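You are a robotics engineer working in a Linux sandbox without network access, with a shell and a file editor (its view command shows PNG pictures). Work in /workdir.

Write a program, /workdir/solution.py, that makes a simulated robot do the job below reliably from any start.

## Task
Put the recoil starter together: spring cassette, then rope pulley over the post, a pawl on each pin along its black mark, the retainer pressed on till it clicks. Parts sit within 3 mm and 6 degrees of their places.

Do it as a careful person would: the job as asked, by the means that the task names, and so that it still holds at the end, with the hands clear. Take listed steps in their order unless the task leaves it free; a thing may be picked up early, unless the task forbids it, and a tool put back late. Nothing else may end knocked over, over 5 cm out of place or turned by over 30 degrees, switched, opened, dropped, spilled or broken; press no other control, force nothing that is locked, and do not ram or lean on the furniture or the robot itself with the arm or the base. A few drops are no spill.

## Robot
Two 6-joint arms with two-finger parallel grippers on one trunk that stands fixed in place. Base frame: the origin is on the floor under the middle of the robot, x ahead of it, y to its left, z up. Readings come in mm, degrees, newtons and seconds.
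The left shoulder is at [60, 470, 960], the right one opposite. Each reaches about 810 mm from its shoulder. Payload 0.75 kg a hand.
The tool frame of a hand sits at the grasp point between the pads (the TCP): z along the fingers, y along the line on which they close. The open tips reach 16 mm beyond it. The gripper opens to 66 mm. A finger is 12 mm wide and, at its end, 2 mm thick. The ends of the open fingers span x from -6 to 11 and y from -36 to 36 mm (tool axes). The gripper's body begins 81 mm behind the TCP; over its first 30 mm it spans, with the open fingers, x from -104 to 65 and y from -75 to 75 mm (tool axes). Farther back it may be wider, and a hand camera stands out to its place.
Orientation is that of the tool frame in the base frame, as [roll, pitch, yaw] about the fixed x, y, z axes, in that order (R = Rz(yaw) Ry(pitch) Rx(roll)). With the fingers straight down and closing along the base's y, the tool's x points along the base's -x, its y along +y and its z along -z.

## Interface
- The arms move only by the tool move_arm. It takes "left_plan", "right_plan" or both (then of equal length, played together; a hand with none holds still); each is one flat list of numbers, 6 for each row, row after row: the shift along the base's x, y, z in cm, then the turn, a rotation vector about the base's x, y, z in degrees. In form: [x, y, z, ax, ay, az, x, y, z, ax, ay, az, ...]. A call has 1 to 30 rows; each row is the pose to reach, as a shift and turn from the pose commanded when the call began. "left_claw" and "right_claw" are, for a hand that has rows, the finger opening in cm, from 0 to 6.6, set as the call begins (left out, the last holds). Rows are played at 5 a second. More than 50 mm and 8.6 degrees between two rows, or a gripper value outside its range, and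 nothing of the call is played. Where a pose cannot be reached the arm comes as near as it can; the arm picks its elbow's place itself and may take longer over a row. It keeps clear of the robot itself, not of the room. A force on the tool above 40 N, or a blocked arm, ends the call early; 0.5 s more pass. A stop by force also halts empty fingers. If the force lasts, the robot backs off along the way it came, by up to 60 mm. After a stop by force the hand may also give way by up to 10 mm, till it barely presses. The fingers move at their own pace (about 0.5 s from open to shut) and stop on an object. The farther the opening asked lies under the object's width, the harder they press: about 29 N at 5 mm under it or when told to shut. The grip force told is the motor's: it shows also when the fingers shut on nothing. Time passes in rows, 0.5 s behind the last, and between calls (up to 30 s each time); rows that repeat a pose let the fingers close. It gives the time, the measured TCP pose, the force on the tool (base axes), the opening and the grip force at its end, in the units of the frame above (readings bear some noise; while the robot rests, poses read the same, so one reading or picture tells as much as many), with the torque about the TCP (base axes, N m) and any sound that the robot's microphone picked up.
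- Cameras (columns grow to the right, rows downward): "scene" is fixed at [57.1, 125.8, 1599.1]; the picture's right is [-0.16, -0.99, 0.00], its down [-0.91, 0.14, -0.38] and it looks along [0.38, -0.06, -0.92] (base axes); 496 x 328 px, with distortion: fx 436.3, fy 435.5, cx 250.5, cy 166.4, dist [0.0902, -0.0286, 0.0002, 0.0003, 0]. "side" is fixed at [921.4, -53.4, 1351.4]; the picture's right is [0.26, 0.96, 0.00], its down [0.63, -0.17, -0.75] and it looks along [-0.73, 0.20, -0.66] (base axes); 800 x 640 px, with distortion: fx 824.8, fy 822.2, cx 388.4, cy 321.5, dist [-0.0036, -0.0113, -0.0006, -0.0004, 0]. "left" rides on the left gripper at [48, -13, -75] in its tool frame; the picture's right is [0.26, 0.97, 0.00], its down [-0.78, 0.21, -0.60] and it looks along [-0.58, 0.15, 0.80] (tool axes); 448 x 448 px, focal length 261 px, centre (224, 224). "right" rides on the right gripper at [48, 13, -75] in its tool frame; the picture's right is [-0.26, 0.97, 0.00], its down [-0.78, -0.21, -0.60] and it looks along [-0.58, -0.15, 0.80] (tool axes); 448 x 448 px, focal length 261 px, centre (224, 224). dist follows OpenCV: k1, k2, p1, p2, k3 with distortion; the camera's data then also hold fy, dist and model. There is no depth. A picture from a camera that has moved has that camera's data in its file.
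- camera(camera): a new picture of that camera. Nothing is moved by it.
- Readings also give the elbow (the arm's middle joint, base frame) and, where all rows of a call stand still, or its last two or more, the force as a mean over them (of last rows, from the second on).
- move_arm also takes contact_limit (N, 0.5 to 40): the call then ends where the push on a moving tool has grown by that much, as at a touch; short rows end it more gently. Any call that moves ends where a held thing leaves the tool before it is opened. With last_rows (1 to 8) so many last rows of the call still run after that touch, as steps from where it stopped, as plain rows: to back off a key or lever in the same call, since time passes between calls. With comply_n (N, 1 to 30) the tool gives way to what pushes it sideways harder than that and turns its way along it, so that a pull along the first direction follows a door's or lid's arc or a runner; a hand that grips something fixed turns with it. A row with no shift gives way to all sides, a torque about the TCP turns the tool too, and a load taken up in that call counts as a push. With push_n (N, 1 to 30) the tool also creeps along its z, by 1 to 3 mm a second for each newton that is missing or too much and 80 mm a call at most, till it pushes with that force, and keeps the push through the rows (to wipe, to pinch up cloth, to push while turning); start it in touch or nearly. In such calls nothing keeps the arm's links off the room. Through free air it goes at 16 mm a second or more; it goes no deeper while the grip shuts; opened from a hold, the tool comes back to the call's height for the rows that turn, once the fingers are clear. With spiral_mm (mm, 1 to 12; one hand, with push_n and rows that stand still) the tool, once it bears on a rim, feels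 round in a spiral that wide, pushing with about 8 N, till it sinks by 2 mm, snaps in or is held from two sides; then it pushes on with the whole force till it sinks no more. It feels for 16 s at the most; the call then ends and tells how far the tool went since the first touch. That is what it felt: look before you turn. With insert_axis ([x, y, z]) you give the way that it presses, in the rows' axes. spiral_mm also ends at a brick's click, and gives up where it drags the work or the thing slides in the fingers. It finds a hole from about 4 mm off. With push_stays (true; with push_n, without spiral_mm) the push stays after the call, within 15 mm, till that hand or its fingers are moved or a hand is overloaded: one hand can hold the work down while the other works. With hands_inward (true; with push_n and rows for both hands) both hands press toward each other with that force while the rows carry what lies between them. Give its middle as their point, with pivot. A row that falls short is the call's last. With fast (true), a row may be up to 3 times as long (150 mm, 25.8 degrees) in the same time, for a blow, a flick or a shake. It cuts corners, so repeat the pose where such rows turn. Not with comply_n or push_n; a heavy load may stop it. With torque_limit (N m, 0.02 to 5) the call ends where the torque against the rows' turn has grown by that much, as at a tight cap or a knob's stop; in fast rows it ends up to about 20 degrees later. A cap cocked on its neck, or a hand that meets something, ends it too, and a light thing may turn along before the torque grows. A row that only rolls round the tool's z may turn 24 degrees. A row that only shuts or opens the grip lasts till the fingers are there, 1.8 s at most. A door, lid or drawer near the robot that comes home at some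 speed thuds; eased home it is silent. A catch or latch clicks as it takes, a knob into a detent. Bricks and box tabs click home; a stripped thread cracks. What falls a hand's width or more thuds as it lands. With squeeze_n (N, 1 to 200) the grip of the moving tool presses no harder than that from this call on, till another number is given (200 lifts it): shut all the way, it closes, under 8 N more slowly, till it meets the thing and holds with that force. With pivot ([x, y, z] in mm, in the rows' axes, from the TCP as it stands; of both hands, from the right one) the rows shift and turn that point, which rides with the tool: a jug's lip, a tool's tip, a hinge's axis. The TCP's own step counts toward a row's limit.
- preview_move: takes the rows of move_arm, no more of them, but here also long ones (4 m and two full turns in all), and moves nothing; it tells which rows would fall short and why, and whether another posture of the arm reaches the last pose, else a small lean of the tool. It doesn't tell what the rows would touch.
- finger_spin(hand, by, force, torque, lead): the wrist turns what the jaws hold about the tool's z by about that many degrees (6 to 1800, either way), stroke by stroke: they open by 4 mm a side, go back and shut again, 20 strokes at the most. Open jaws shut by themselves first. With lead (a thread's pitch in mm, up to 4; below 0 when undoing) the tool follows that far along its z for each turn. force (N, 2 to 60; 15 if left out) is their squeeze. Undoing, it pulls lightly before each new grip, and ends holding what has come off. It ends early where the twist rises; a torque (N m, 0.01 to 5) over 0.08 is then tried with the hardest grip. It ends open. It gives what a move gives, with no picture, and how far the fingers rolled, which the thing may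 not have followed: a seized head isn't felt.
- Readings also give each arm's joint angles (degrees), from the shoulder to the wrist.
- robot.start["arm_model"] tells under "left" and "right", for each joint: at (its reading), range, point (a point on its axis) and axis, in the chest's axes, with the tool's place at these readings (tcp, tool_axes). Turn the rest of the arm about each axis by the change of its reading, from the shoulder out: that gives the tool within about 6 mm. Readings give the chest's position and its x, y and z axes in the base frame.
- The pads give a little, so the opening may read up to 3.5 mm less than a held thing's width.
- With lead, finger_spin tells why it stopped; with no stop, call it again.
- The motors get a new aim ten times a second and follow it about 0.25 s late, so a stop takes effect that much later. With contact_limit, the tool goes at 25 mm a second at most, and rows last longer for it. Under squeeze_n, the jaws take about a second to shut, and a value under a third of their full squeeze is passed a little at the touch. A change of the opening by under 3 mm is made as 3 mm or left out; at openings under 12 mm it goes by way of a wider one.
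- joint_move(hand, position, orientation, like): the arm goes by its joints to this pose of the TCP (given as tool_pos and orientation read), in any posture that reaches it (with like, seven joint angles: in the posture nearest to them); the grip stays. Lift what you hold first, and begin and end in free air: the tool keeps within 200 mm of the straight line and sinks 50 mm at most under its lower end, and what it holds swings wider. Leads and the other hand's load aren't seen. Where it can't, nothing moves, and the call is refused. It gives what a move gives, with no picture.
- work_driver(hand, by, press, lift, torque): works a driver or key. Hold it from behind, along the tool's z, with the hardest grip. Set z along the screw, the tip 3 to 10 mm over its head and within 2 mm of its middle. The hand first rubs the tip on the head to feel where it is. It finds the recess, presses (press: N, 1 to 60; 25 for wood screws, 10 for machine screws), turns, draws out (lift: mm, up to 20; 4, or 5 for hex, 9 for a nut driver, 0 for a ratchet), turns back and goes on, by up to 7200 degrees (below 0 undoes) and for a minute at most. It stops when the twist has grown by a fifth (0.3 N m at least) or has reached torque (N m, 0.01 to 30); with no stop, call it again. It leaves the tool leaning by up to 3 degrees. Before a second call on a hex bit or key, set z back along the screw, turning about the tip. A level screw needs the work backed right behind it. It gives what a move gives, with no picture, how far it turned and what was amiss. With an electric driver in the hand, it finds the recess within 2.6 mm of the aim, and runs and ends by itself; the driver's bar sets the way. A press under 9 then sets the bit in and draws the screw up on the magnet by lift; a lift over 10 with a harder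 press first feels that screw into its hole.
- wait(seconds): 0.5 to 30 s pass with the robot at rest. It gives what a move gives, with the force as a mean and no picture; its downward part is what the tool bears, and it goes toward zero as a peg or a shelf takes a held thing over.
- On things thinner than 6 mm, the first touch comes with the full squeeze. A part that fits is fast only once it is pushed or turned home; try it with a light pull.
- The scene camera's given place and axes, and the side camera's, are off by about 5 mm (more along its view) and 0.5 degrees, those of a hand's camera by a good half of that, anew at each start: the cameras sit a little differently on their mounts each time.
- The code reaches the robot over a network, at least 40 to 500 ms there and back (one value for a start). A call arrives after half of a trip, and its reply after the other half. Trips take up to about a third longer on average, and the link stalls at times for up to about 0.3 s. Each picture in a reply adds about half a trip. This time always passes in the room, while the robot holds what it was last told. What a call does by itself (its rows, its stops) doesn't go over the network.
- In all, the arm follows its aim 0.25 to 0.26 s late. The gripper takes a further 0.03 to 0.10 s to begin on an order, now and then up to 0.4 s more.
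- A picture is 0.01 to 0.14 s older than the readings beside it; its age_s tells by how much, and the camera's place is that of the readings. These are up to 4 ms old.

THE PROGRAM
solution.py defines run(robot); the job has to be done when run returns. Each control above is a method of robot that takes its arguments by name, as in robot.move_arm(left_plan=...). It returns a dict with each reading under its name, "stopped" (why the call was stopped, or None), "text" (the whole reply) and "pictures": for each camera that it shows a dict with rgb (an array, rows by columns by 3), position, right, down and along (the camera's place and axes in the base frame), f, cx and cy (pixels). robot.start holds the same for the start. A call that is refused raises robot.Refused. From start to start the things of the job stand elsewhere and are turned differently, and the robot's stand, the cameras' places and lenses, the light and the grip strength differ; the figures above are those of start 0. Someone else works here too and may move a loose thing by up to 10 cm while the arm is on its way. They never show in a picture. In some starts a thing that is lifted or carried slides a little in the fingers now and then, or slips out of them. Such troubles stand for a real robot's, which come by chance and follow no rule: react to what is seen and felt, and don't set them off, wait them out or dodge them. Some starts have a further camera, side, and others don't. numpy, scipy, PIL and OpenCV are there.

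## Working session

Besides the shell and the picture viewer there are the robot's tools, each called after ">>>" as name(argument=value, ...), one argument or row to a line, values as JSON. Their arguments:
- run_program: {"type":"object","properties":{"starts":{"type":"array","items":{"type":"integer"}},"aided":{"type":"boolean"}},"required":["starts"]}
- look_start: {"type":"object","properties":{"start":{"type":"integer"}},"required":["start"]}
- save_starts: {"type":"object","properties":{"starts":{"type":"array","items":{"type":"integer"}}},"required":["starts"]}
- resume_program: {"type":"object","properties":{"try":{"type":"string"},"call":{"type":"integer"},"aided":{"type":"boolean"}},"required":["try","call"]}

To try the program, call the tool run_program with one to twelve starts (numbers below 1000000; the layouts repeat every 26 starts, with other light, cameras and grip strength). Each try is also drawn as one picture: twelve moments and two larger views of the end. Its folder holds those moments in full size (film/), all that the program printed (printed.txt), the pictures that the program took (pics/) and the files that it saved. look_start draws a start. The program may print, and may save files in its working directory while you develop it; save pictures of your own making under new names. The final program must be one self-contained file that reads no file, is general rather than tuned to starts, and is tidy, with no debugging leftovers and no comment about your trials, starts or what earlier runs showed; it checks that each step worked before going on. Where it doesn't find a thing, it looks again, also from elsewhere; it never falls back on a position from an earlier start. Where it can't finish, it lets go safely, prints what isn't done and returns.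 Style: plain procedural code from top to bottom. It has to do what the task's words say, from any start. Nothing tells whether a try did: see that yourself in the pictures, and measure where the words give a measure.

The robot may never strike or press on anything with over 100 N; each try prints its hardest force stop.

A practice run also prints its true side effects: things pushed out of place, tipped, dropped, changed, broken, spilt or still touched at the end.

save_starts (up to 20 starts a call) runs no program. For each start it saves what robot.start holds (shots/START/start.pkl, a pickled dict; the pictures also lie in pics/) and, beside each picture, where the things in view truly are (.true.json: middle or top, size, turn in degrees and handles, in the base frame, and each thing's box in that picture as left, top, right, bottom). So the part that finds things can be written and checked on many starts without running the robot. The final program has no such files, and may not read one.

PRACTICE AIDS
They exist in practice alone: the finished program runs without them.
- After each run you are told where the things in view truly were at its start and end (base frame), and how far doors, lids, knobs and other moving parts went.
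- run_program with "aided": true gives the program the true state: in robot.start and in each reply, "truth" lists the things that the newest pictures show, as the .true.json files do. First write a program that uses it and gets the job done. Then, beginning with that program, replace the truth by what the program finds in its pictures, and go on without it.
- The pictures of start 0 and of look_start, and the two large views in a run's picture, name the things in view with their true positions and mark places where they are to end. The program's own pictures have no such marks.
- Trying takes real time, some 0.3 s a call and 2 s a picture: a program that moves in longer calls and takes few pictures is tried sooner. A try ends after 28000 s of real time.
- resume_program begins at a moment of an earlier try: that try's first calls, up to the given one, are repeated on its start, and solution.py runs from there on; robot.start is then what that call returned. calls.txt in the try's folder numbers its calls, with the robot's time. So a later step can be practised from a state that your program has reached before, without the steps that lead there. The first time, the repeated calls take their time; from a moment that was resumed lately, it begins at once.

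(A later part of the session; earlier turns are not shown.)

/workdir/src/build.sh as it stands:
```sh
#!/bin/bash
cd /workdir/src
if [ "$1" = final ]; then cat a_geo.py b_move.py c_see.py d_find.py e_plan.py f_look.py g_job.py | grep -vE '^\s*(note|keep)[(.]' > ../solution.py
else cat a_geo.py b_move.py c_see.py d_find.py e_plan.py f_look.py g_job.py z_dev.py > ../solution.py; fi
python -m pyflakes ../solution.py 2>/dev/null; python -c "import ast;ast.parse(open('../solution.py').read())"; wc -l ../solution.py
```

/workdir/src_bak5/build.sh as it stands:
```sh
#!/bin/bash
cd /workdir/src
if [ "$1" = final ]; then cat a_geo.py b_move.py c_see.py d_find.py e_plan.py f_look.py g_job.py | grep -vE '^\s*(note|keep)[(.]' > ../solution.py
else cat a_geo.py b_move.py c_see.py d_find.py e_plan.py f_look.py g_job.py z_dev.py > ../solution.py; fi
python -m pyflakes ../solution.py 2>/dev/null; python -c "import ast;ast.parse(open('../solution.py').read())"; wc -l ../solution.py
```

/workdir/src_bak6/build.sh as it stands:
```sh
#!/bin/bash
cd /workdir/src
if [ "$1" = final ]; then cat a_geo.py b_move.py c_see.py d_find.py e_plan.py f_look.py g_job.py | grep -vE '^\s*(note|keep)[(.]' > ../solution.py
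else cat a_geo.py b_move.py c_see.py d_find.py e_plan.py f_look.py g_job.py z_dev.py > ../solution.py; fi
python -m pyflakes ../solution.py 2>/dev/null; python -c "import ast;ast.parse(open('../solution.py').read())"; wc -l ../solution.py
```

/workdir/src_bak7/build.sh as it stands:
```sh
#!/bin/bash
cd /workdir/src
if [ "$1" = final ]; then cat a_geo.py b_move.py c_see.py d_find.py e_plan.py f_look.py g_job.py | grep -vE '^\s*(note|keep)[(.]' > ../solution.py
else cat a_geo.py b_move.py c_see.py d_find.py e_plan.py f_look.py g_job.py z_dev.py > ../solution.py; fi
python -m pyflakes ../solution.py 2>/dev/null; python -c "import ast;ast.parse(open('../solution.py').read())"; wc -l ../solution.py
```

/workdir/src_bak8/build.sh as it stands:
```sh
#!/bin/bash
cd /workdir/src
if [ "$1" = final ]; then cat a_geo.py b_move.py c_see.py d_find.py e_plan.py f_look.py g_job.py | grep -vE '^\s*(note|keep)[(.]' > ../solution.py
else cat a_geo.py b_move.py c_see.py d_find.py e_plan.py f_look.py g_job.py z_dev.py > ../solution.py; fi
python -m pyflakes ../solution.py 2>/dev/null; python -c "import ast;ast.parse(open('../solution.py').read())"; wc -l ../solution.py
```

```bash
cd /workdir && cp -r src src_bak9 && src/build.sh final && awk 'length>120{print FILENAME": "FNR": "length}' solution.py; grep -nE 'note|keep\(|traceback|pickle|open\(' solution.py; sed -n 1,128p solution.py
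```

```text
1795 ../solution.py
solution.py: 1395: 121
1227:    """The part of a kind, not yet noted as seated, that a picture shows nearest to a spot, or None.
"""Assemble a recoil starter: spring cassette, rope pulley, two pawls, retainer.

Poses are 4x4 matrices in the base frame, lengths are in mm, angles in degrees.
A part's frame stands on its underside, on the axis of its hole.
"""
from itertools import product
from types import SimpleNamespace

import cv2
import numpy as np
from numpy.linalg import inv, norm
from scipy.optimize import least_squares
from scipy.spatial.transform import Rotation

# ------------------------------------------------------------------ the robot

SHOULDER = {"left": np.array([60.0, 470, 960]), "right": np.array([60.0, -470, 960])}
UPPER_ARM, FOREARM, HAND = (59.55, 0, 300), 300.0, 199.7
WRIST_REACH = 592.0
WORK_RANGE = np.array([(-165, -95, 30, -70, 14, -165), (165, 69, 165, 70, 116, 165)])
FULL_RANGE = np.array([(-172, -100, 20, -85, 8, -173), (172, 69.5, 172, 85, 122, 173)])
MOST_SAG = np.array([1.2, 3, 3.5, 5, 4, 5])
FRICTION = np.array([0.30, 0.90, 0.35, 0, 0, 0])            # a moving joint trails by this
GIVE = np.array([0.08, 0.012, 0.014, 0.3, 0.09, 0.3])       # how soft the joints are
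FINGERTIP = np.array([3.3, 0, 16.3])                        # between the tips, tool frame
WIDE_OPEN = 66.0


class Failure(Exception):
    """A step has not worked."""


def attempt(step, *arguments):
    """Whether a step has worked; if not, the reason is printed."""
    try:
        step(*arguments)
        return True
    except (Failure, ValueError, arguments[0].robot.Refused) as trouble:
        print(f"Trouble: {trouble}.")
        return False


# ------------------------------------------------------------------ geometry

def pose(xyz=(0, 0, 0), yaw=0.0, pitch=0.0):
    """A shift, then a turn about z, then a turn about the new y."""
    a, b = np.radians(yaw), np.radians(pitch)
    ca, sa, cb, sb = np.cos(a), np.sin(a), np.cos(b), np.sin(b)
    return np.array([[ca * cb, -sa, ca * sb, xyz[0]],
                     [sa * cb, ca, sa * sb, xyz[1]],
                     [-sb, 0, cb, xyz[2]],
                     [0, 0, 0, 1]])


def rigid(rotation, position):
    result = np.eye(4)
    result[:3, :3], result[:3, 3] = rotation, position
    return result


def from_vector(vector):
    """The pose of six numbers: a shift and a rotation vector."""
    return rigid(Rotation.from_rotvec(vector[3:], degrees=True).as_matrix(), vector[:3])


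def to_vector(frame):
    return np.r_[frame[:3, 3], Rotation.from_matrix(frame[:3, :3]).as_rotvec(degrees=True)]


def carry_points(frame, points):
    return np.asarray(points) @ frame[:3, :3].T + frame[:3, 3]


def raised(frame, height):
    return pose((0, 0, height)) @ frame


def wrap(angle):
    return (angle + 180) % 360 - 180


def bearing(vector):
    return np.degrees(np.arctan2(vector[1], vector[0]))


def heading(angle):
    return np.stack([np.cos(np.radians(angle)), np.sin(np.radians(angle))], -1)


def yaw_of(frame):
    return bearing(frame[:, 0])


def lean_of(frame):
    return np.degrees(np.arccos(np.clip(frame[2, 2], -1, 1)))


def level(frame, height=0.0):
    """The frame set upright, turned about the point of its axis at this height."""
    return pose(carry_points(frame, (0, 0, height)) - (0, 0, height), yaw_of(frame))


def apart(first, second):
    """Distance of two frames, seen from above."""
    return norm(first[:2, 3] - second[:2, 3])


def forward(side, q):
    """Tool pose for waist, shoulder, elbow, forearm roll, wrist pitch and wrist roll."""
    return (pose(SHOULDER[side], q[0], q[1]) @ pose(UPPER_ARM, 0, q[2])
            @ pose((0, 0, FOREARM), q[3], q[4]) @ pose((0, 0, HAND), q[5]))


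def backward(side, tool):
    """Joint angles for a tool pose; beyond reach the elbow comes out straight."""
    wrist = tool[:3, 3] - HAND * tool[:3, 2] - SHOULDER[side]
    upper, crank = norm(UPPER_ARM), np.arctan2(UPPER_ARM[0], UPPER_ARM[2])
    cosine = (wrist @ wrist - upper ** 2 - FOREARM ** 2) / (2 * upper * FOREARM)
    bend = np.arccos(np.clip(cosine, -1, 1))
    lift = (np.arctan2(norm(wrist[:2]), wrist[2]) - crank
            - np.arctan2(FOREARM * np.sin(bend), upper + FOREARM * np.cos(bend)))
    waist, shoulder, elbow = bearing(wrist), np.degrees(lift), np.degrees(bend + crank)
    rest = pose(yaw=waist, pitch=shoulder + elbow)[:3, :3].T @ tool[:3, :3]
    return np.array([waist, shoulder, elbow, bearing(rest[:, 2]), lean_of(rest),
                     bearing((-rest[2, 0], rest[2, 1]))])


# ------------------------------------------------------------------ moving an arm
```

```bash
cd /workdir && cat src/c_see.py src/d_find.py
```

```text
# ------------------------------------------------------------------ the parts

BENCH_HEIGHT = 702.0        # each arm is calibrated to read the bench so
PIN_RADIUS, MARK_ANGLE = 17.0, 102.3
PAWL_HEAD, PAWL_TIP, PAWL_LENGTH = 6.1, 2.55, 19.0
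PAWL_TAPER = np.degrees(np.arcsin((PAWL_HEAD - PAWL_TIP) / PAWL_LENGTH))
PINS = [pose(yaw=turn) @ pose((PIN_RADIUS, 0, 23), MARK_ANGLE) for turn in (0, 180)]
FACES = [np.eye(4), from_vector((0, 0, 9, 180, 0, 0))]      # a pawl is the same upside down
ON_FLANK = from_vector((-6, 4.5, PAWL_HEAD, 90, 0, 0)) @ pose(yaw=-PAWL_TAPER)

# each part's seat over the housing's underside, and how far over the seat its hole gets tight
SEAT = {"cassette": 4.0, "pulley": 14.0, "pawl": 37.0, "retainer": 47.0}
ENTRY = {"cassette": 42.0, "pulley": 32.0, "pawl": 9.0, "retainer": 8.0}

# how far each thing reaches out from its axis
RADIUS = {"housing": 66, "cassette": 28, "pulley": 39, "pawl": 15, "retainer": 21}

# upright cylinders that make up each thing: x, y, radius, bottom, top, and the bore of a hollow one
BODY = {
    "housing": [(0, 0, 7, 0, 46), (0, 0, 4.5, 46, 55), (0, 0, 52, 0, 4), (0, 0, 56.5, 0, 22.5, 52),
                (55, 32, 11, 0, 22.5), (-55, 32, 11, 0, 22.5), (0, -64, 11, 0, 22.5),
                (0, 61, 7, 0, 20), (0, 71, 8, 0, 21), *[(x, 82, 9, 0, 21) for x in (-22, -11, 0, 11, 22)]],
    "post": [(0, 0, 7, 37, 46), (0, 0, 4.5, 46, 55)],
    "cassette": [(0, 0, 27.5, 0, 10)],
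    "pulley": [(0, 0, 39, 0, 13.3), (0, 0, 26.6, 13, 23), (17, 0, 2.5, 23, 32), (-17, 0, 2.5, 23, 32)],
    "pawl": [(0, 0, 6.2, 0, 9), (7, 0, 5, 0, 9), (13, 0, 3.9, 0, 9), (19, 0, 2.7, 0, 9)],
    "retainer": [(0, 0, 21, 0, 3), (0, 0, 11, 3, 14)],
}

# An edge is a row of: point, tangent, outward direction, colour channel, sign of the
# channel's step outward (0: either), and the side of the thing on which it shows.
LIGHT, RED, WARM = 0, 1, 2
ANY, NEAR, FAR, FOOT = range(4)


def outline(points, outward, z, channel, sign, side=ANY):
    ones = np.ones(len(points))
    return np.c_[points, z * ones, -outward[:, 1], outward[:, 0], 0 * ones, outward, 0 * ones,
                 np.outer(ones, (channel, sign, side))]


def ring(radius, count):
    outward = heading((np.arange(count) + 0.5) * 360 / count)
    return radius * outward, outward


def teardrop(head, tip, length, frame=np.eye(4), count=12):
    flank = np.degrees(np.arccos((head - tip) / length))
    shares = (np.arange(count) + 0.5) / count
    round_tip = flank * np.linspace(-0.85, 0.85, count // 2 + 1)
    angles = np.r_[flank + shares * (360 - 2 * flank), round_tip, [flank] * count, [-flank] * count]
    along = np.r_[np.zeros(count), np.ones(len(round_tip)), shares, shares][:, None]
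    points = along * (length, 0) + (head + (tip - head) * along) * heading(angles)
    return points @ frame[:2, :2].T + frame[:2, 3], heading(angles) @ frame[:2, :2].T


def vents():
    along = np.array([39.4, 42.7, 46, 39.4, 42.7, 46, 36.1, 49.35])
    outward = np.array([(0, 1)] * 3 + [(0, -1)] * 3 + [(-1, 0), (1, 0)])
    points = np.c_[along, 1.53 * outward[:, 1]]
    turns = [pose(yaw=angle)[:2, :2].T for angle in range(0, 360, 15)]
    return np.vstack([points @ t for t in turns]), np.vstack([outward @ t for t in turns])


def flanks(radius, heights, eye, channel):
    """The outlines of a dark upright cylinder as seen from the eye."""
    spread = np.degrees(np.arccos(min(1, radius / norm(eye[:2]))))
    return np.array([(*radius * out, z, 0, 0, 1, *out, 0, channel, 1, ANY)
                     for out in heading(bearing(eye) + np.array([spread, -spread])) for z in heights])


EDGES = {
    "housing": np.vstack([
        outline(*ring(55.7, 72), 22, RED, -1, FAR), outline(*ring(55.7, 72), 22, LIGHT, 0, NEAR),
        outline(*ring(52.1, 72), 22, LIGHT, 1, FAR), outline(*ring(52.1, 72), 22, LIGHT, 0, NEAR),
        outline(*vents(), 4, RED, 1), outline(*ring(3.3, 12), 55, LIGHT, 0)]),
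    "cassette": np.vstack([
        outline(*ring(27.4, 72), 10.2, LIGHT, 0, FAR), outline(*ring(27.5, 72), 0, LIGHT, 0, FOOT),
        outline(*ring(7.6, 32), 10.2, LIGHT, 1)]),
    "pulley": np.vstack([
        outline(*ring(38.9, 60), 13.3, LIGHT, 0), outline(*ring(26.6, 48), 23, LIGHT, -1),
        outline(*ring(7.6, 20), 23, LIGHT, 1),
        *[outline(*teardrop(6.6, 3.0, 18.9, pin), 23, LIGHT, 1) for pin in PINS]]),
    "pawl": np.vstack([
        outline(*teardrop(PAWL_HEAD, PAWL_TIP, PAWL_LENGTH), 9, WARM, -1, FAR),
        outline(*teardrop(PAWL_HEAD, PAWL_TIP, PAWL_LENGTH), 9, LIGHT, 0, NEAR),
        outline(*teardrop(PAWL_HEAD, PAWL_TIP, PAWL_LENGTH), 0, WARM, -1, FOOT),
        outline(*ring(2.93, 16), 9, LIGHT, 1)]),
    "retainer": np.vstack([
        outline(*ring(20.9, 56), 2.9, WARM, -1, FAR), outline(*ring(20.9, 56), 2.9, LIGHT, 0, NEAR),
        outline(*ring(20.9, 56), 0, WARM, -1, FOOT), outline(*ring(10.95, 32), 14, LIGHT, 0),
        outline(*ring(10.95, 32), 2.9, LIGHT, 1, NEAR), outline(*ring(4.95, 20), 14, LIGHT, 1)]),
}

EDGES["coils"] = np.vstack([EDGES["cassette"], *[
    outline(*ring(11.35 + 1.991 * coil + 0.43 * sign, 16 + coil), 10.2, LIGHT, sign)
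    for coil in range(8) for sign in (1, -1)]])

# edges of the left hand's open fingers in the tool frame: from, to, outward, samples
FINGER_LINES = [
    ((10.09, -33.4, 14.47), (20.04, -40, -20.22), (1, 0, 0), 14),
    ((6.32, -32.83, 16.3), (0.38, -32.76, 16.3), (0, 1, 0), 6),
    ((-1.67, -33, 13.72), (-6.17, -33, -40.1), (-1, 0, 0), 14),
    ((8.67, 35.3, 16.49), (17.72, 40, -16.47), (1, 0, 0), 14),
    ((6.08, 32.66, 16.3), (0.32, 32.65, 16.3), (0, -1, 0), 6),
    ((-2.4, 33, 11.77), (-11.28, 33, -30.85), (-1, 0, 0), 14)]
EDGES["left"] = np.array([(*point, *np.subtract(b, a) / norm(np.subtract(b, a)), *out, LIGHT, 1, ANY)
                          for a, b, out, count in FINGER_LINES for point in np.linspace(a, b, count)])
EDGES["right"] = EDGES["left"] * [1, -1, 1, 1, -1, 1, 1, -1, 1, 1, 1, 1]
FINGER = np.array([(-1.9, 0, 16.4), (8.4, 0, 16.4), (8.4, 2, 16.4), (-23, 5.6, -50), (29, 11, -50),
                   (18, 30, -50), (-23, 30, -50)])


def visible_edges(kind, eye):
    """The edges of a thing that it does not hide itself from an eye in its own frame."""
    edges = EDGES[kind]
    if kind == "housing":
        edges = np.vstack([edges, flanks(7, np.linspace(7, 42, 12), eye, RED)])
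    elif kind == "retainer":
        edges = np.vstack([edges, flanks(10.95, np.linspace(5, 12, 5), eye, LIGHT)])
    flat, z, sight = edges[:, :2], edges[:, 2:3], eye - edges[:, :3]
    facing = (sight * edges[:, 6:9]).sum(1) / norm(sight, axis=1)
    shown = np.choose(edges[:, 11].astype(int), [True, facing > 0.15, facing < 0, facing >= 0])
    slope = sight[:, :2] / sight[:, 2:]
    if kind == "housing":
        shown &= (z[:, 0] > 21) | (norm(flat + slope * (22 - z), axis=1) < 51)
    for x, y, radius, bottom, top in {"housing": [(0, 0, 7, 0, 55)], "pulley": BODY["pulley"][1:],
                                      "retainer": BODY["retainer"][1:]}.get(kind, []):
        offset = flat - (x, y)
        rise = -(offset * slope).sum(1, keepdims=True) / ((slope ** 2).sum(1, keepdims=True) + 1e-9)
        rise = np.clip(rise, np.maximum(bottom - z, 0), np.maximum(top - z, 0))
        shown &= ~((z[:, 0] < top - 1) & (norm(offset, axis=1) > radius + 0.7)
                   & (norm(offset + slope * rise, axis=1) < radius + 0.7))
    return edges[shown]


# ------------------------------------------------------------------ measuring in pictures

def prepare(raw):
    """A picture with its camera's pose, its colour channels and a mask of hidden pixels."""
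    u, _, vt = np.linalg.svd(np.c_[raw["right"], raw["down"], raw["along"]])
    red, green, blue = cv2.split((raw["rgb"].astype(np.float32) / 255) ** 2.2)
    return SimpleNamespace(
        rgb=raw["rgb"], camera=rigid(u @ vt, raw["position"]), hidden=np.zeros(red.shape, np.uint8),
        focal=np.array([raw["f"], raw.get("fy", raw["f"])]), dist=raw.get("dist", (0, 0)),
        centre=np.array([raw["cx"], raw["cy"]]) - 0.5,
        channels=[(red + green + blue) / 3, red - (green + blue) / 2, red - 2 * blue])


def project(picture, frame, points):
    """The pixels of points that are given in a frame."""
    seen = carry_points(inv(picture.camera) @ frame, points)
    flat = seen[..., :2] / np.maximum(seen[..., 2:], 1)
    square = np.minimum((flat ** 2).sum(-1, keepdims=True), 2)
    return flat * (1 + picture.dist[0] * square + picture.dist[1] * square ** 2) * picture.focal + picture.centre


def hide_hull(mask, pixels):
    hull = cv2.convexHull(np.round(pixels).astype(np.int32))
    cv2.fillConvexPoly(mask, hull, 1)
    cv2.polylines(mask, [hull], True, 1, 5)


def behind(picture, *things):
    """A copy of the picture in which what these things cover counts as hidden."""
    copy = SimpleNamespace(**{**vars(picture), "hidden": picture.hidden.copy()})
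    for kind, frame in things:
        for x, y, radius, bottom, top, *_ in BODY[kind]:
            points = [(*point, z) for point in ring(radius, 24)[0] + (x, y) for z in (bottom, top)]
            hide_hull(copy.hidden, project(picture, frame, points))
    return copy


def hand_picture(arm):
    """A new picture of an arm's camera, with the fingers hidden."""
    picture = prepare(arm.robot.camera(camera=arm.side)["pictures"][arm.side])
    tool = tool_of(arm)
    picture.camera = tool @ arm.mount
    for way in (1, -1):
        finger = (FINGER + (0, arm.opening / 2 + (1.2 if arm.grasp else 0), 0)) * (1, way, 1)
        hide_hull(picture.hidden, project(picture, tool, finger))
    return picture


def edges_in_view(picture, kind, frame):
    """A thing's edges that can be seen, with their pixels and outward normals in the picture."""
    edges = visible_edges(kind, (inv(frame) @ picture.camera)[:3, 3])
    pixels, ahead, outside = (project(picture, frame, edges[:, :3] + step)
                              for step in (0, 0.01 * edges[:, 3:6], 0.01 * edges[:, 6:9]))
    normals = (ahead - pixels)[:, ::-1] * (-1, 1)
    normals /= norm(normals, axis=1, keepdims=True) + 1e-12
    normals[(normals * (outside - pixels)).sum(1) < 0] *= -1
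    keep = ((pixels > 4) & (pixels < np.array(picture.hidden.shape[::-1]) - 5)).all(1)
    columns, rows = np.round(pixels[keep]).astype(int).T
    keep[keep] = picture.hidden[rows, columns] == 0
    return edges[keep], pixels[keep], normals[keep]


def seek_edges(picture, edges, pixels, normals, reach):
    """For each edge, how far along its normal the picture shows it, and how clearly."""
    steps, index = np.arange(-reach - 1, reach + 1.01, 0.5), np.arange(len(edges))
    samples = 0
    for aside in (-0.7, 0, 0.7):
        grid = (pixels + aside * normals[:, ::-1] * (-1, 1))[:, None] + normals[:, None] * steps[:, None]
        samples += np.stack([cv2.remap(channel, grid.astype(np.float32), None, cv2.INTER_CUBIC)
                             for channel in picture.channels]) / 3
    profile = samples[edges[:, 9].astype(int), index]
    slope = (profile[:, 2:] - profile[:, :-2]) / (samples[LIGHT].mean(1, keepdims=True) + 0.01)
    slope = np.where(edges[:, 10:11] == 0, np.abs(slope), slope * edges[:, 10:11])
    middle = slope[:, 1:-1]
    merit = ((middle >= slope[:, 2:]) & (middle > slope[:, :-2])) * np.sqrt(np.maximum(middle, 0))
    best = (merit * np.exp(-0.5 * (steps[2:-2] / reach) ** 2)).argmax(1)
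    before, peak, after = (slope[index, best + k] for k in range(3))
    found = (merit.max(1) > 0) & ((edges[:, 9] != WARM) | (profile[index, np.maximum(best - 2, 0)] > 0))
    offsets = steps[best + 2] + 0.25 * (before - after) / np.minimum(before - 2 * peak + after, -1e-9)
    return np.where(found, offsets, 0), np.where(found, peak, 0)


def doubts(*spreads, yaw=0):
    """How far a guess may be off along and round three axes, which are its own turned by yaw,
    as the matrix that measures an error in these units."""
    return np.kron(np.eye(2), pose(yaw=-yaw)[:3, :3]) / np.array(spreads)[:, None]


def fit(picture, kind, guess, doubt, reaches=(5, 3, 2, 2, 1.5, 1.5), start=None):
    """Draw a thing's pose onto its edges in the picture. Gives the pose and its quality:
    the share of edges that agree, less if the pose has strayed from the guess beyond doubt."""
    frame = guess if start is None else start
    for reach in reaches:
        edges, pixels, normals = edges_in_view(picture, kind, frame)
        if len(edges) < 20:
            return guess, 0.0
        offsets, strength = seek_edges(picture, edges, pixels, normals, reach)
        shift = np.stack([((project(picture, frame, edges[:, :3] + 0.01 * axis) - pixels) * normals).sum(1)
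                          for axis in np.eye(3)], 1) / 0.01
        effect = np.c_[shift, np.radians(np.cross(edges[:, :3], shift))]
        pull, strayed = (0.4 * reach) ** 2 * doubt.T @ doubt, to_vector(inv(guess) @ frame)
        trust, change = np.clip(strength / 0.15, 0, 1) * (strength > 0.03), np.zeros(6)
        for power in (1, 1, 1, 2, 2, 2):
            weights = trust / (1 + ((offsets - effect @ change) / (reach / 4)) ** 2) ** power
            change = np.linalg.solve(effect.T * weights @ effect + pull, effect.T * weights @ offsets - pull @ strayed)
        frame = frame @ from_vector(change)
    excess = max(0, norm(doubt @ to_vector(inv(guess) @ frame)) - 2.5)
    return frame, np.mean((np.abs(offsets - effect @ change) < 0.7) & (trust > 0)) - 0.15 * excess


def search(picture, kind, guess, span, yaws=(0,)):
    """Slide and turn a thing in its plane; gives the few poses at which its edges match best."""
    light = cv2.GaussianBlur(picture.channels[LIGHT], (0, 0), 4) + 0.01
    slopes = np.stack([np.dstack(np.gradient(cv2.GaussianBlur(channel, (0, 0), 1.6))[::-1])
                       for channel in picture.channels]) / light[..., None]
    slopes *= (picture.hidden == 0)[..., None] / np.sqrt((slopes ** 2).sum(-1, keepdims=True) + 0.0016)
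    steps = np.linspace(-span, span, 2 * int(span / 1.2) + 1)
    shifts = np.array([(x, y, 0) for x in steps for y in steps])
    scores = np.full((len(yaws), len(shifts)), -1.0)
    for row, yaw in zip(scores, yaws):
        frame = guess @ pose(yaw=yaw)
        edges, _, normals = edges_in_view(picture, kind, frame)
        if len(edges):
            pixels = np.round(project(picture, frame, edges[:, :3] + shifts[:, None])).astype(int)
            pixels = pixels.clip(0, np.array(light.shape[::-1]) - 1)
            match = (slopes[edges[:, 9].astype(int), pixels[..., 1], pixels[..., 0]] * normals).sum(-1)
            row[:] = np.where(edges[:, 10] == 0, np.abs(match) / 2, match * edges[:, 10]).sum(1) / (len(edges) + 20)
    found = []
    while len(found) < 3 and scores.max() > -2:
        turn, shift = np.unravel_index(scores.argmax(), scores.shape)
        found.append(guess @ pose(yaw=yaws[turn]) @ pose(shifts[shift]))
        scores[np.outer(np.abs(np.array(yaws) - yaws[turn]) < 25, norm(shifts - shifts[shift], axis=1) < 3)] = -2
    return found


def best_fit(fits):
    return max(fits, key=lambda found: found[1])


def close_fit(picture, kind, guess, doubt, start=None):
    """Fit a thing near a good guess. From close by, the cassette's coils help its faint outline."""
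    start = guess if start is None else start
    found = fit(picture, kind, guess, doubt, start=start)
    if kind != "cassette" or norm(picture.camera[:3, 3] - guess[:3, 3]) > 205:
        return found
    return best_fit([fit(picture, "coils", guess, doubt, (2, 1.5, 1.5, 1.5), frame @ pose((x, y, 0)))
                     for frame in (start, found[0]) for x, y in ((0, 0), (1, 0), (-1, 0), (0, 1), (0, -1))])


def wide_fit(picture, kind, guess, span, doubt, yaws=(0,)):
    """Search for a thing round a rough guess, then fit it."""
    best = guess, 0.0
    for candidate in search(picture, kind, guess, span, yaws):
        if best[1] < 0.85:
            best = best_fit([best, close_fit(picture, kind, candidate, doubt)])
    return best


def find_mount(arm, pictures):
    """The camera's true place on the hand, from the edges of the open fingers. These are dark
    and stay put, so they stand out in the lightest pixels of several pictures."""
    lightest = SimpleNamespace(**vars(pictures[0]))
    lightest.camera, lightest.hidden = arm.given_mount, 0 * lightest.hidden
    lightest.channels = [np.max([picture.channels[LIGHT] for picture in pictures], 0)]
    doubt = doubts(4, 4, 4, 0.3, 0.3, 0.3)
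    fingers, quality = best_fit([fit(lightest, arm.side, pose(shift), doubt, (10, 6, 4, 2, 1.5))
                                 for shift in product((0, -5, 5), repeat=3)])
    note('mount', quality, to_vector(fingers))
    return inv(fingers) @ arm.given_mount, quality


# ------------------------------------------------------------------ finding things

CELL = 2.0
GRID = np.stack(np.meshgrid(np.arange(160, 820, CELL), np.arange(-440, 560, CELL), indexing="ij"), -1)


def within(spot, radius):
    return norm(GRID - spot, axis=2) < radius


def plan_view(picture, height):
    """What lies at a height over the bench, as seen from above: its lightness, its redness and
    its blueness, each against the usual value, and the share of it that the picture shows."""
    points = np.dstack([GRID, np.full(GRID.shape[:2], BENCH_HEIGHT + height)])
    pixels = project(picture, np.eye(4), points).astype(np.float32)
    sight = points - picture.camera[:3, 3]
    shown = cv2.remap(1 - picture.hidden, pixels, None, cv2.INTER_NEAREST) > 0
    shown &= (sight @ picture.camera[:3, 2] > 40) & (-sight[..., 2] > 0.35 * norm(sight, axis=2))
    blur = 0.9 * picture.focal[0] / (picture.camera[2, 3] - BENCH_HEIGHT)
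    colours = np.log(cv2.GaussianBlur(picture.rgb.astype(np.float32), (0, 0), blur) + 4)
    red, green, blue = cv2.split(cv2.remap(colours, pixels, None, cv2.INTER_LINEAR))
    layers = [(red + green + blue) / 3, red - green, blue - green]
    if shown.any():
        layers = [layer - np.median(layer[shown]) for layer in layers]
    return [layer * shown for layer in layers] + [shown.astype(np.float32)]


def stencil(radius):
    steps = CELL * np.arange(-(radius // CELL), radius // CELL + 1)
    return np.stack(np.meshgrid(steps, steps, indexing="ij"), -1)


def ring_mean(layer, inner, outer):
    distance = norm(stencil(outer), axis=2)
    kernel = (distance >= inner) & (distance <= outer)
    return cv2.filter2D(layer, -1, kernel / kernel.sum())


def ramp(layer, low, high):
    return np.clip((layer - low) / (high - low), 0, 1)


def stands_out(layer, inner, outer, gap):
    """By how much a ring or disc exceeds its surroundings, even their higher parts."""
    around = [ring_mean(value, outer + gap, outer + gap + 8) for value in (layer, layer ** 2)]
    return ring_mean(layer, inner, outer) - around[0] - 0.7 * np.sqrt(np.maximum(around[1] - around[0] ** 2, 0))


def red_paint(view):
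    return ramp(view[1] + view[2].clip(max=0), 0.1, 0.35)


def black_paint(view):
    return ramp(-view[0], 0.1, 0.5) * (1 - red_paint(view))


def likeness(picture, kind, rise=0):
    """How much each spot on the bench, or so far over it, looks like a kind of thing; about 1 for a clear one."""
    light, red, blue, shown = view = plan_view(picture, rise + {"housing": 14, "pulley": 23}.get(kind, 7))
    if kind == "housing":
        paint = red_paint(view) + 0.3 * (1 - shown)
        return (ring_mean(paint, 47, 58) - ring_mean(paint, 70, 82)) / 0.75
    if kind == "retainer":
        return stands_out(ramp(-blue - red.clip(min=0), 0, 0.4), 8, 18, 8) / 0.7
    if kind == "pawl":
        return stands_out(ramp(np.minimum(1.5 * red, -blue), 0, 0.5), 0, 6, 11) / 0.6
    if kind == "cassette":
        steel = stands_out((blue - red).clip(-0.05, 0.2), 9, 24, 8) / 0.1
        return np.minimum(steel, 1) * (0.4 + 0.6 * ramp(ring_mean(light, 11, 20) - ring_mean(light, 0, 5), -0.05, 0.2))
    spots, light = stencil(26), light.clip(-1, 0.5)
    inside = norm(spots, axis=2) <= 26
    spread = np.sqrt(np.maximum(ring_mean(light ** 2, 0, 26) - ring_mean(light, 0, 26) ** 2, 0) + 0.02)
    best = 0
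    for yaw in range(0, 180, 15):
        marks = [(0, 0, 7.6)] + [(*(pose(yaw=yaw) @ pin @ (x, 0, 0, 1))[:2], radius)
                                 for pin in PINS for x, _, radius, _, _ in BODY["pawl"]]
        white = np.min([norm(spots - (x, y), axis=2) > radius for x, y, radius in marks], 0)
        kernel = inside * (white - white[inside].mean()) / white[inside].std() / inside.sum()
        best = np.maximum(best, cv2.filter2D(light, -1, kernel))
    return best / spread / 0.7


def clutter_likeness(picture):
    """Evidence for and against the bottle, the funnel and a carton at each spot."""
    foot, middle, shoulder, cap = (plan_view(picture, height) for height in (6, 72, 135, 194))
    disc = (norm(stencil(30), axis=2) <= 30).astype(np.uint8)

    def solid(view):
        return cv2.morphologyEx(red_paint(view), cv2.MORPH_CLOSE, disc)

    def brown(view):
        return ramp(view[1] - view[2], 0, 0.25) * (1 - red_paint(view))

    def vote(colour, view, radius):
        return ring_mean((2 * colour(view) - 1) * view[3], 0, radius)

    body = sum(vote(solid, view, 34) for view in (foot, middle, shoulder))
    return {"bottle": (body + vote(black_paint, cap, 16)) / 4,
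            "funnel": vote(red_paint, foot, 44) - 2 * ring_mean(solid(foot), 52, 62),
            "carton": (vote(brown, foot, 52) + vote(brown, middle, 52)) / 2}


def handle_yaw(picture, spot):
    """The housing's yaw, from the black starter handle at its side."""
    view = plan_view(picture, 18)
    black = black_paint(view) * ramp(-view[0], 0.3, 1)
    outward = norm(GRID - spot, axis=2)
    near = (outward > 66) & (outward < 90)
    ways = (GRID - spot)[near] / outward[near, None]
    return max(range(0, 360, 5), key=lambda yaw: black[near][ways @ heading(yaw + 90) > 0.93].sum())


def peaks(scores, spacing, least, count=4):
    """The best spots of a map, in their order, as pairs of score and place."""
    scores, found = scores.copy(), []
    while len(found) < count and scores.max() > least:
        spot = GRID.reshape(-1, 2)[scores.argmax()]
        found.append((scores.max(), spot))
        scores[within(spot, spacing)] = 0
    return found
```

```bash
cd /workdir && cat src/f_look.py
```

```text
# ------------------------------------------------------------------ keeping track of things

ON_BENCH, ASKEW = doubts(10, 10, 1.0, 0.7, 0.7, 10), doubts(10, 10, 10, 12, 12, 12)
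ALL_YAWS = {"housing": range(-6, 9, 3), "pulley": range(-90, 90, 9), "pawl": range(-180, 180, 12)}
NEAR_YAWS = {"housing": range(-6, 9, 3), "pulley": range(-12, 13, 6), "pawl": range(-18, 19, 6)}
CLUTTER = {"bottle": [(42, 194)], "funnel": [(50, 25), (34, 55), (14, 102)], "carton": [(60, 72)]}

# the share of a thing's edges that a picture has to confirm: where it is expected, and anywhere else
SEEN, CLEAR = 0.55, {"housing": 0.66, "cassette": 0.72, "pulley": 0.75, "pawl": 0.8, "retainer": 0.68}


def new_world(robot):
    """Each thing has a pose, if known. A seated part also has its base and its place on that."""
    things = [SimpleNamespace(kind=kind, pose=None, base=None, place=None, measured=False, home=None)
              for kind in ("housing", "cassette", "pulley", "pawl", "pawl", "retainer")]
    return SimpleNamespace(robot=robot, arms=[new_arm(robot, side) for side in SHOULDER], things=things,
                           cameras=[name for name in ("scene", "side") if name in robot.start["pictures"]],
                           housing=things[0], pulley=things[2], clutter=np.zeros((0, 5)), misses=[], stands=[],
                           failures=0, chance=np.random.default_rng(0))


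def loose(world, kind):
    held = [arm.grasp.thing for arm in world.arms if arm.grasp]
    return [thing for thing in world.things
            if thing.kind == kind and thing.base is None and all(thing is not other for other in held)]


def seated(world, kind=None):
    return [thing for thing in world.things if thing.base is not None and kind in (None, thing.kind)]


def seats(world, kind):
    """Where a part may go: its base, and its place on that."""
    if kind != "pawl":
        return [(world.housing, pose((0, 0, SEAT[kind]), yaw)) for yaw in range(0, 360, 15)]
    taken = [pawl.place for pawl in seated(world, "pawl")]
    return [(world.pulley, pin) for pin in PINS if all(apart(pin, place) > 10 for place in taken)]


def pin_of(pawl):
    return min(PINS, key=lambda pin: apart(pin, pawl.place))


def off_mark(pawl):
    return yaw_of(inv(pin_of(pawl)) @ pawl.place)


def lies_flat(frame):
    return lean_of(frame) < 5 and abs(frame[2, 3] - BENCH_HEIGHT) < 6.5


def place_housing(world, frame):
    """Note the housing's pose, and with it those of the parts on it."""
    world.housing.pose, world.housing.measured = frame, True
    for thing in seated(world):
        thing.pose = thing.base.pose @ thing.place


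def distance(arm, spot):
    return norm(spot[:2] - SHOULDER[arm.side][:2])


def handiest_arm(world, spot):
    return min(world.arms, key=lambda arm: distance(arm, spot) - 90 * arm.calibrated)


def use(world, arm):
    """Get the other arm out of the way, and this one calibrated."""
    if not arm.calibrated:
        calibrate(world, arm)
    for other in world.arms:
        if other is not arm:
            park(world, other)


def sweep(world):
    """Pictures of the hands' cameras from high over the bench."""
    pictures = []
    for arm in world.arms:
        out = np.sign(SHOULDER[arm.side][1])
        for x, y, yaw in ((300, 330, -40), (330, 150, -30), (440, 150, -30), (440, 150, -110)):
            travel(world, arm, pose((x, out * y, 960), out * yaw, 190))
            pictures.append(hand_picture(arm))
        park(world, arm)
    return pictures


def survey(world, thorough=False):
    """Find the housing, the clutter and the loose parts from afar, with the arms out of the way."""
    for arm in world.arms:
        park(world, arm)
    fixed = [prepare(world.robot.camera(camera=name)["pictures"][name]) for name in world.cameras]
    pictures = fixed + (sweep(world) if thorough else [])
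    housing = world.housing
    sightings = [(picture, spot) for picture in pictures
                 for _, spot in peaks(likeness(picture, "housing"), 100, 0.95, 1)]
    if not sightings:
        if thorough:
            raise Failure("the housing is not to be seen")
        return survey(world, True)
    picture, spot = sightings[0]
    if not (housing.measured and norm(spot - housing.pose[:2, 3]) < 28):
        place_housing(world, pose((*spot, BENCH_HEIGHT), handle_yaw(picture, spot)))
        housing.measured = False
    for picture, spot in sightings:
        if norm(housing.pose[:2, 3] - spot) < 45:
            picture.camera = pose((*housing.pose[:2, 3] - spot, 0)) @ picture.camera

    free = within(housing.pose[:2, 3], 430) & ~within(housing.pose[:2, 3], 72)
    votes = [clutter_likeness(behind(picture, ("housing", housing.pose))) for picture in fixed]
    world.clutter, apart_from = np.zeros((0, 5)), ~within(housing.pose[:2, 3], 95)
    for name, shape in CLUTTER.items():
        for _, spot in peaks(sum(vote[name] for vote in votes) * apart_from, 100, 0.15, 2 if name == "carton" else 1):
            solids = [(*spot, radius, BENCH_HEIGHT + top, -np.inf) for radius, top in shape]
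            world.clutter = np.vstack([world.clutter, solids])
            apart_from &= ~within(spot, 100)
            free &= ~within(spot, 45)
            note(' clutter', name, spot, _)

    for kind in ("pulley", "retainer", "cassette", "pawl"):
        scores = np.max([likeness(picture, kind) * (0.75 if k else 1) for k, picture in enumerate(pictures)], 0)
        for missed, spot in world.misses:
            scores[within(spot, 22)] *= 0.6 if missed == kind else 1
        for thing in loose(world, kind):
            found = peaks(scores * free, 25, 0.1, 1)
            note(' survey', kind, found)
            thing.pose, thing.measured = pose((*found[0][1], BENCH_HEIGHT)) if found else None, False
            if found:
                free &= ~within(found[0][1], RADIUS[kind] + 5)


def viewpoint(world, arm, spot, turn=0, back=55, height=85):
    """An easy pose from which the arm's camera sees a spot. turn is counted from the
    direction in which the arm reaches out to the spot."""
    yaw = bearing(spot - SHOULDER[arm.side][:2]) + turn
    points, solids, options = hand_points(WIDE_OPEN), cylinders(world.things), []
    for aside, tilt, farther in product(range(-150, 180, 30), range(-30, 40, 10), (0, 40, 80, 130, 190)):
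        place = spot - (back + farther) * heading(yaw + aside)
        tool = pose((*place, BENCH_HEIGHT + height + 0.45 * farther), yaw + aside, 180 - tilt)
        _, down, depth = carry_points(inv(tool @ arm.mount), (*spot, BENCH_HEIGHT))
        price = strain(arm, tool) / 3 + (aside / 45) ** 2 + farther / 40 + 12 * (down / depth - 0.1) ** 2
        if price < np.inf and -0.5 < down / depth < 0.6:
            options.append((price, tool))
    for _, tool in sorted(options, key=lambda option: option[0]):
        if clearance(world, tool, points, solids) > 14:
            return tool
    raise Failure(f"the {arm.side} camera cannot get a view of {np.round(spot)}")


def look_at(world, arm, spot, *view):
    travel(world, arm, viewpoint(world, arm, spot, *view))
    if arm.opening < WIDE_OPEN - 1:
        set_opening(arm, WIDE_OPEN)
    return hand_picture(arm)


def sight_housing(world, picture, doubt, rises=(0,), least=SEEN):
    """The housing's pose in a picture, or None. It is sought where it was, then farther off."""
    known = world.housing.pose

    def near(guess, span):
        parts = [(thing.kind, guess @ inv(known) @ thing.pose) for thing in seated(world)]
        return wide_fit(behind(picture, *parts), "housing", guess, span, doubt, NEAR_YAWS["housing"])

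    best = near(known, 14)
    if best[1] < 0.7:
        for _, spot in peaks(likeness(picture, "housing") * within(known[:2, 3], 170), 60, 0.3, 2):
            for rise in rises:
                rough = near(pose((*spot, known[2, 3] + rise), yaw_of(known)), 14)
                best = best_fit([best, rough, near(pose(rough[0][:3, 3], yaw_of(known)), 5)])
    if apart(best[0], known) > 2:
        best = near(best[0], 1.2)
    note('  housing q', best[1], to_vector(inv(known) @ best[0]) if best[1] else '')
    return best[0] if best[1] > least else None


def solve_arm(arm, mount, views):
    """Fit the arm's joint offsets, its camera's mount and the housing's pose to its views,
    each of them joint angles and the housing's pose in the camera. Gives that pose and the misfit."""
    spread = np.array([0.2, 0.4, 0.4, 3, 3, 3, 0.5, 0.5, 0.7, 0.3, 0.3, 0.3])
    first = level(forward(arm.side, views[0][0]) @ mount @ views[0][1])

    def errors(x):
        camera, housing, result = mount @ from_vector(x[6:12]), first @ pose(x[12:15], x[15]), []
        for q, seen in views:
            error = to_vector(inv(housing) @ forward(arm.side, q + x[:6]) @ camera @ seen)
            error[5] = between_vents(error[5])
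            result += [*error / (0.3, 0.3, 0.4, 0.15, 0.15, 0.15) * 190 / norm(seen[:3, 3])]
        return np.r_[result, x[:12] / spread]

    solution = least_squares(errors, np.zeros(16))
    arm.offsets, arm.mount = solution.x[:6], mount @ from_vector(solution.x[6:12])
    return first @ pose(solution.x[12:15], solution.x[15]), np.abs(solution.fun[:-12]).max()


def between_vents(angle):
    """The housing looks the same every 15 degrees."""
    return (angle + 7.5) % 15 - 7.5


def calibrate(world, arm):
    """Learn how the hand truly stands, from views of the housing from several sides."""
    for other in world.arms:
        if other is not arm:
            park(world, other)
    pictures, views = [], []
    known = world.housing.pose if world.housing.measured else None
    for view in [(0, 85, 130), (65, 60, 100), (-65, 60, 100), (0, 45, 90)] * 3:
        picture = look_at(world, arm, world.housing.pose[:2, 3], *view)
        keep('cal', arm, picture)
        pictures.append(picture)
        seen = sight_housing(world, picture, doubts(20, 20, 20, 4, 4, 10), (0, -9, 9), CLEAR["housing"])
        if seen is None:
            survey(world)
            continue
        mount, quality = find_mount(arm, pictures[-4:])
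        mount = mount if quality > 0.6 else arm.given_mount
        views.append((arm.joints, inv(picture.camera) @ seen))
        housing, misfit = solve_arm(arm, mount, views)
        if misfit > 4:
            views = views[-1:]
            housing, misfit = solve_arm(arm, mount, views)
        if abs(housing[2, 3] - BENCH_HEIGHT) > 20:
            views, arm.offsets, arm.base = [], np.zeros(6), np.eye(4)
            continue
        agreed = pose((*housing[:2, 3], BENCH_HEIGHT), yaw_of(housing))
        if known is not None and apart(known, housing) < 35:
            agreed = pose(known[:3, 3], yaw_of(housing) + between_vents(yaw_of(known) - yaw_of(housing)))
        arm.base = agreed @ inv(housing)
        place_housing(world, agreed @ pose(yaw=15 * round(wrap(yaw_of(world.housing.pose) - yaw_of(agreed)) / 15)))
        note('view', len(views), arm.offsets, housing[:3, 3], yaw_of(housing), 'misfit', misfit, 'base', agreed[:3, 3] - housing[:3, 3], yaw_of(arm.base))
        if len(views) >= 4 and quality > 0.6:
            arm.calibrated = True
            return
    raise Failure(f"the {arm.side} camera has not seen the housing well enough")


def find_housing(world):
    """Find the housing from afar, measure it from near by, and survey the bench from it."""
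    survey(world)
    arm = handiest_arm(world, world.housing.pose[:2, 3])
    if arm.calibrated:
        picture = look_at(world, arm, world.housing.pose[:2, 3], 0, 85, 130)
        seen = sight_housing(world, picture, doubts(20, 20, 2, 1, 1, 10))
        if seen is None:
            raise Failure("the housing is not where it was")
        place_housing(world, level(seen))
    else:
        calibrate(world, arm)
    survey(world)


def at_height(picture, frame, height):
    """An upright frame, slid along the line of sight to its known height."""
    sight = frame[:3, 3] - picture.camera[:3, 3]
    return pose(sight * (height - frame[2, 3]) / sight[2]) @ frame


def sight_pawl(picture, guess, span, yaws):
    """The pose of a pawl that sits on its pin, or None. Its head alone does not show how it is turned,
    so a turn has to be borne out by clearly more edges."""
    def merit(found, quality):
        turn = yaw_of(inv(guess) @ found)
        return quality * len(edges_in_view(picture, "pawl", found)[0]) * max(0.8, 1 - (turn / 25) ** 2)

    fits = [fit(picture, "pawl", candidate, doubts(2, 2, 1, 0.7, 0.7, 8))
            for candidate in search(picture, "pawl", guess, span, yaws) + search(picture, "pawl", guess, span)[:1]]
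    found, quality = max(fits, key=lambda seen: merit(*seen))
    note('  pawl on pin', quality, to_vector(inv(guess) @ found))
    return at_height(picture, level(found, 9), guess[2, 3]) if quality > SEEN + 0.1 else None


def turned_to(frame, sightings):
    """The pulley's frame, turned so that its pins lie under the pawls that were seen."""
    turns = [wrap(bearing((inv(frame) @ found)[:, 3]) - bearing(pin_of(pawl)[:, 3])) for pawl, found in sightings]
    note('  by pawl', np.array(turns))
    return frame @ pose(yaw=np.mean(turns or [0]))


def sight_assembly(world, picture):
    """Measure the housing and what is on it; the pulley turns freely, and so do the pawls.
    Gives the pawls that were seen."""
    housing = sight_housing(world, picture, doubts(8, 8, 1, 0.5, 0.5, 5))
    if housing is None:
        world.housing.measured = False
        raise Failure("the housing is not where it was")
    place_housing(world, level(housing, 46))
    pulley, pawls = world.pulley, seated(world, "pawl")
    if pulley.base is None:
        return []
    picture, sightings = behind(picture, ("post", world.housing.pose)), []
    for pawl in pawls:
        found = sight_pawl(picture, pawl.pose, 4.8, range(-30, 31, 6))
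        if found is not None:
            sightings.append((pawl, found))
            pawl.pose = found
    guess = turned_to(pulley.pose, sightings)
    view, doubt = behind(picture, *[("pawl", pawl.pose) for pawl in pawls]), doubts(1, 1, 0.7, 0.5, 0.5, 8)
    found, quality = wide_fit(view, "pulley", guess, 1.2, doubt, (0,) if pawls else range(-24, 25, 3))
    if not sightings and quality < 0.8:
        spun = wide_fit(view, "pulley", guess, 1.2, doubt, range(-90, 90, 3))
        note('  pulley spun', spun[1], to_vector(inv(guess) @ spun[0]))
        found, quality = spun if spun[1] > quality + 0.1 else (found, quality)
    note('  pulley q', quality, to_vector(inv(guess) @ found))
    found = at_height(picture, level(found, 23), guess[2, 3]) if quality > SEEN else guess
    if len(sightings) == 2:
        found = turned_to(found, sightings)
    note('  pulley off', to_vector(inv(world.housing.pose) @ found)[:2], [np.round((inv(pin_of(pawl)) @ inv(found) @ frame)[:2, 3], 2) for pawl, frame in sightings])
    pulley.place = inv(world.housing.pose) @ found
    for pawl, frame in sightings:
        pawl.place = inv(found) @ frame
    place_housing(world, world.housing.pose)
    return [pawl for pawl, _ in sightings]


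def sight_seated(world, picture, thing, base, place):
    """Whether a picture shows a part at this seat; if so, it counts as seated from now on."""
    target = pose((base.pose @ place)[:3, 3], yaw_of(thing.pose))
    if thing.kind == "pawl":
        picture = behind(picture, ("post", world.housing.pose))
    found, quality = wide_fit(picture, thing.kind, target, 4, doubts(3, 3, 2, 1.5, 1.5, 8),
                              ALL_YAWS.get(thing.kind, (0,)))
    error = to_vector(inv(target) @ found)
    note('  CHECK', thing.kind, quality, error)
    if quality < CLEAR[thing.kind] - 0.1 or norm(error[:3]) > 2.7 or norm(error[3:5]) > 4:
        return False
    thing.pose = at_height(picture, level(found), target[2, 3])
    thing.base, thing.place = base, inv(base.pose) @ thing.pose
    return True


def share_shown(picture, kind, frame):
    """How much of a thing the picture shows; 1 if it is nearly all."""
    eye = (inv(frame) @ picture.camera)[:3, 3]
    return min(1, len(edges_in_view(picture, kind, frame)[0]) / len(visible_edges(kind, eye)) / 0.8)


def sight_askew(picture, kind, spot, rise):
    """Fit a part that does not lie flat on the bench: a pawl that stands on its flank, or anything
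    that lies on or against something, along the line of sight to a spot so far over the bench."""
    middle = {"cassette": 8, "pulley": 22, "pawl": 5, "retainer": 5}[kind]
    point, fits = np.r_[spot, BENCH_HEIGHT + rise + middle], []
    sight = picture.camera[:3, 3] - point
    for yaw, face in product(range(0, 360, 12), FACES if kind == "pawl" and not rise else ()):
        frame = pose((*spot, BENCH_HEIGHT), yaw) @ ON_FLANK @ face
        if frame[:3, 2] @ sight > 0.17 * norm(sight):
            found, quality = fit(picture, kind, frame, ON_BENCH @ np.kron(np.eye(2), frame[:3, :3]), (10, 6, 4, 2, 1.5))
            fits.append((found, quality + 0.1))
    cones = [(0, 360), (22, 60)] + [(48, 36)] * (kind != "pulley") + [(85, 30)] * (kind == "pawl")
    for (lean, step), height in product(cones, (-6, 8) if rise else (0, 16, 32)):
        for way in range(0, 360, step):
            frame = pose(point + sight * height / sight[2], way, lean) @ pose((0, 0, -middle), -way)
            if frame[:3, 2] @ sight > 0.3 * norm(sight):
                found, quality = wide_fit(picture, kind, frame, 10, ASKEW, ALL_YAWS.get(kind, (0,)))
                sunk = BENCH_HEIGHT - 2 - carry_points(found, EDGES[kind][:, :3])[:, 2].min()
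                fits.append((found, quality - 0.03 * max(0, sunk)))
    return best_fit([(found, quality * share_shown(picture, kind, found)) for found, quality in fits])


def sight_loose(world, picture, kind, near):
    """The part of a kind, not yet noted as seated, that a picture shows nearest to a spot, or None.
    It may have fallen onto its seat, or anywhere on the assembly."""
    def nearest(frame):
        return min(loose(world, kind), key=lambda thing: 100 if thing.pose is None else apart(thing.pose, frame))

    by_housing = norm(near - world.housing.pose[:2, 3]) < 75
    if by_housing and attempt(sight_assembly, world, picture):
        thing = nearest(world.housing.pose)
        if kind != "retainer" and thing.pose is not None and any(
                sight_seated(world, picture, thing, *seat) for seat in seats(world, kind)[:2]):
            return thing
    picture = behind(picture, *[(kind, thing.pose) for thing in seated(world, kind)])
    scores = likeness(picture, kind) * within(near, 140)
    for thing in world.things[1:]:
        if thing.measured and thing.base is None and thing.kind != kind:
            scores[within(thing.pose[:2, 3], RADIUS[thing.kind] / 2)] = 0
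    leads = [(0, *peak) for peak in sorted(peaks(scores, 22, 0.4, 3), key=lambda peak: norm(peak[1] - near))]
    for rise in (46, 24) if by_housing else ():
        scores = likeness(picture, kind, rise) * within(world.housing.pose[:2, 3], 60)
        leads += [(rise, *peak) for peak in peaks(scores, 22, 0.5, 1)]
    for rise, score, spot in leads + [(0, 0, near)]:
        found, quality = wide_fit(picture, kind, pose((*spot, BENCH_HEIGHT)), 12, ON_BENCH, ALL_YAWS.get(kind, (0,)))
        note('  sight', kind, spot, rise, score, quality, found[:3, 3], yaw_of(found))
        if quality < CLEAR[kind] and score > 0.5:
            found, quality = sight_askew(picture, kind, spot, rise)
            note('  ASKEW', quality, found[:3, 3], 'lean', lean_of(found), 'r', apart(found, world.housing.pose))
        if quality >= CLEAR[kind]:
            thing = nearest(found)
            thing.pose, thing.measured = level(found) if lies_flat(found) else found, True
            return thing
    return None


def find(world, kind):
    """A part of this kind, with its pose measured from near by. If it is not where it
    was thought to be, the bench is surveyed anew and the assembly is searched too."""
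    for count in range(5):
        known = sorted((thing for thing in loose(world, kind) if thing.pose is not None),
                       key=lambda thing: (thing.home is None, apart(thing.pose, world.housing.pose)))
        known = known[world.failures // 2 % len(known):][:1] if known else []
        if known and known[0].measured:
            return known[0]
        for spot in [thing.pose[:2, 3] for thing in known + [world.housing] * (count % 2)]:
            arm = handiest_arm(world, spot)
            use(world, arm)
            for turn in np.roll((0, 60, -60), world.failures // 2):
                picture = look_at(world, arm, spot, turn)
                keep('see_' + kind, arm, picture)
                thing = sight_loose(world, picture, kind, spot)
                if thing:
                    return thing
            world.misses.append((kind, spot))
        survey(world, thorough=count % 2 == 1)
    raise Failure(f"the {kind} is not to be found")
```

```bash
cd /workdir && sed -n 1395p solution.py; ls runs/063_start218 runs/063_start218/film | head -50; du -sh runs; df -h . | tail -1
```

```text
            and (norm(solids[:, :2] - spot, axis=1) - solids[:, 2]).min() > RADIUS[thing.kind] + 28 - 4 * world.failures]
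runs/063_start218:
calls.txt
film
film.png
log.pkl
moves.pkl
notes.txt
pics
printed.txt
solution.py
w_cassette_0.pkl
w_pawl_121.pkl
w_pawl_139.pkl
w_pawl_209.pkl
w_pulley_77.pkl
w_retainer_277.pkl

runs/063_start218/film:
00_0s.png
01_21s.png
02_53s.png
03_91s.png
04_115s.png
05_144s.png
06_182s.png
07_226s.png
08_283s.png
09_378s.png
10_474s.png
11_583s.png
14G	runs
/dev/vda        252G   15G   67G  19% /
```

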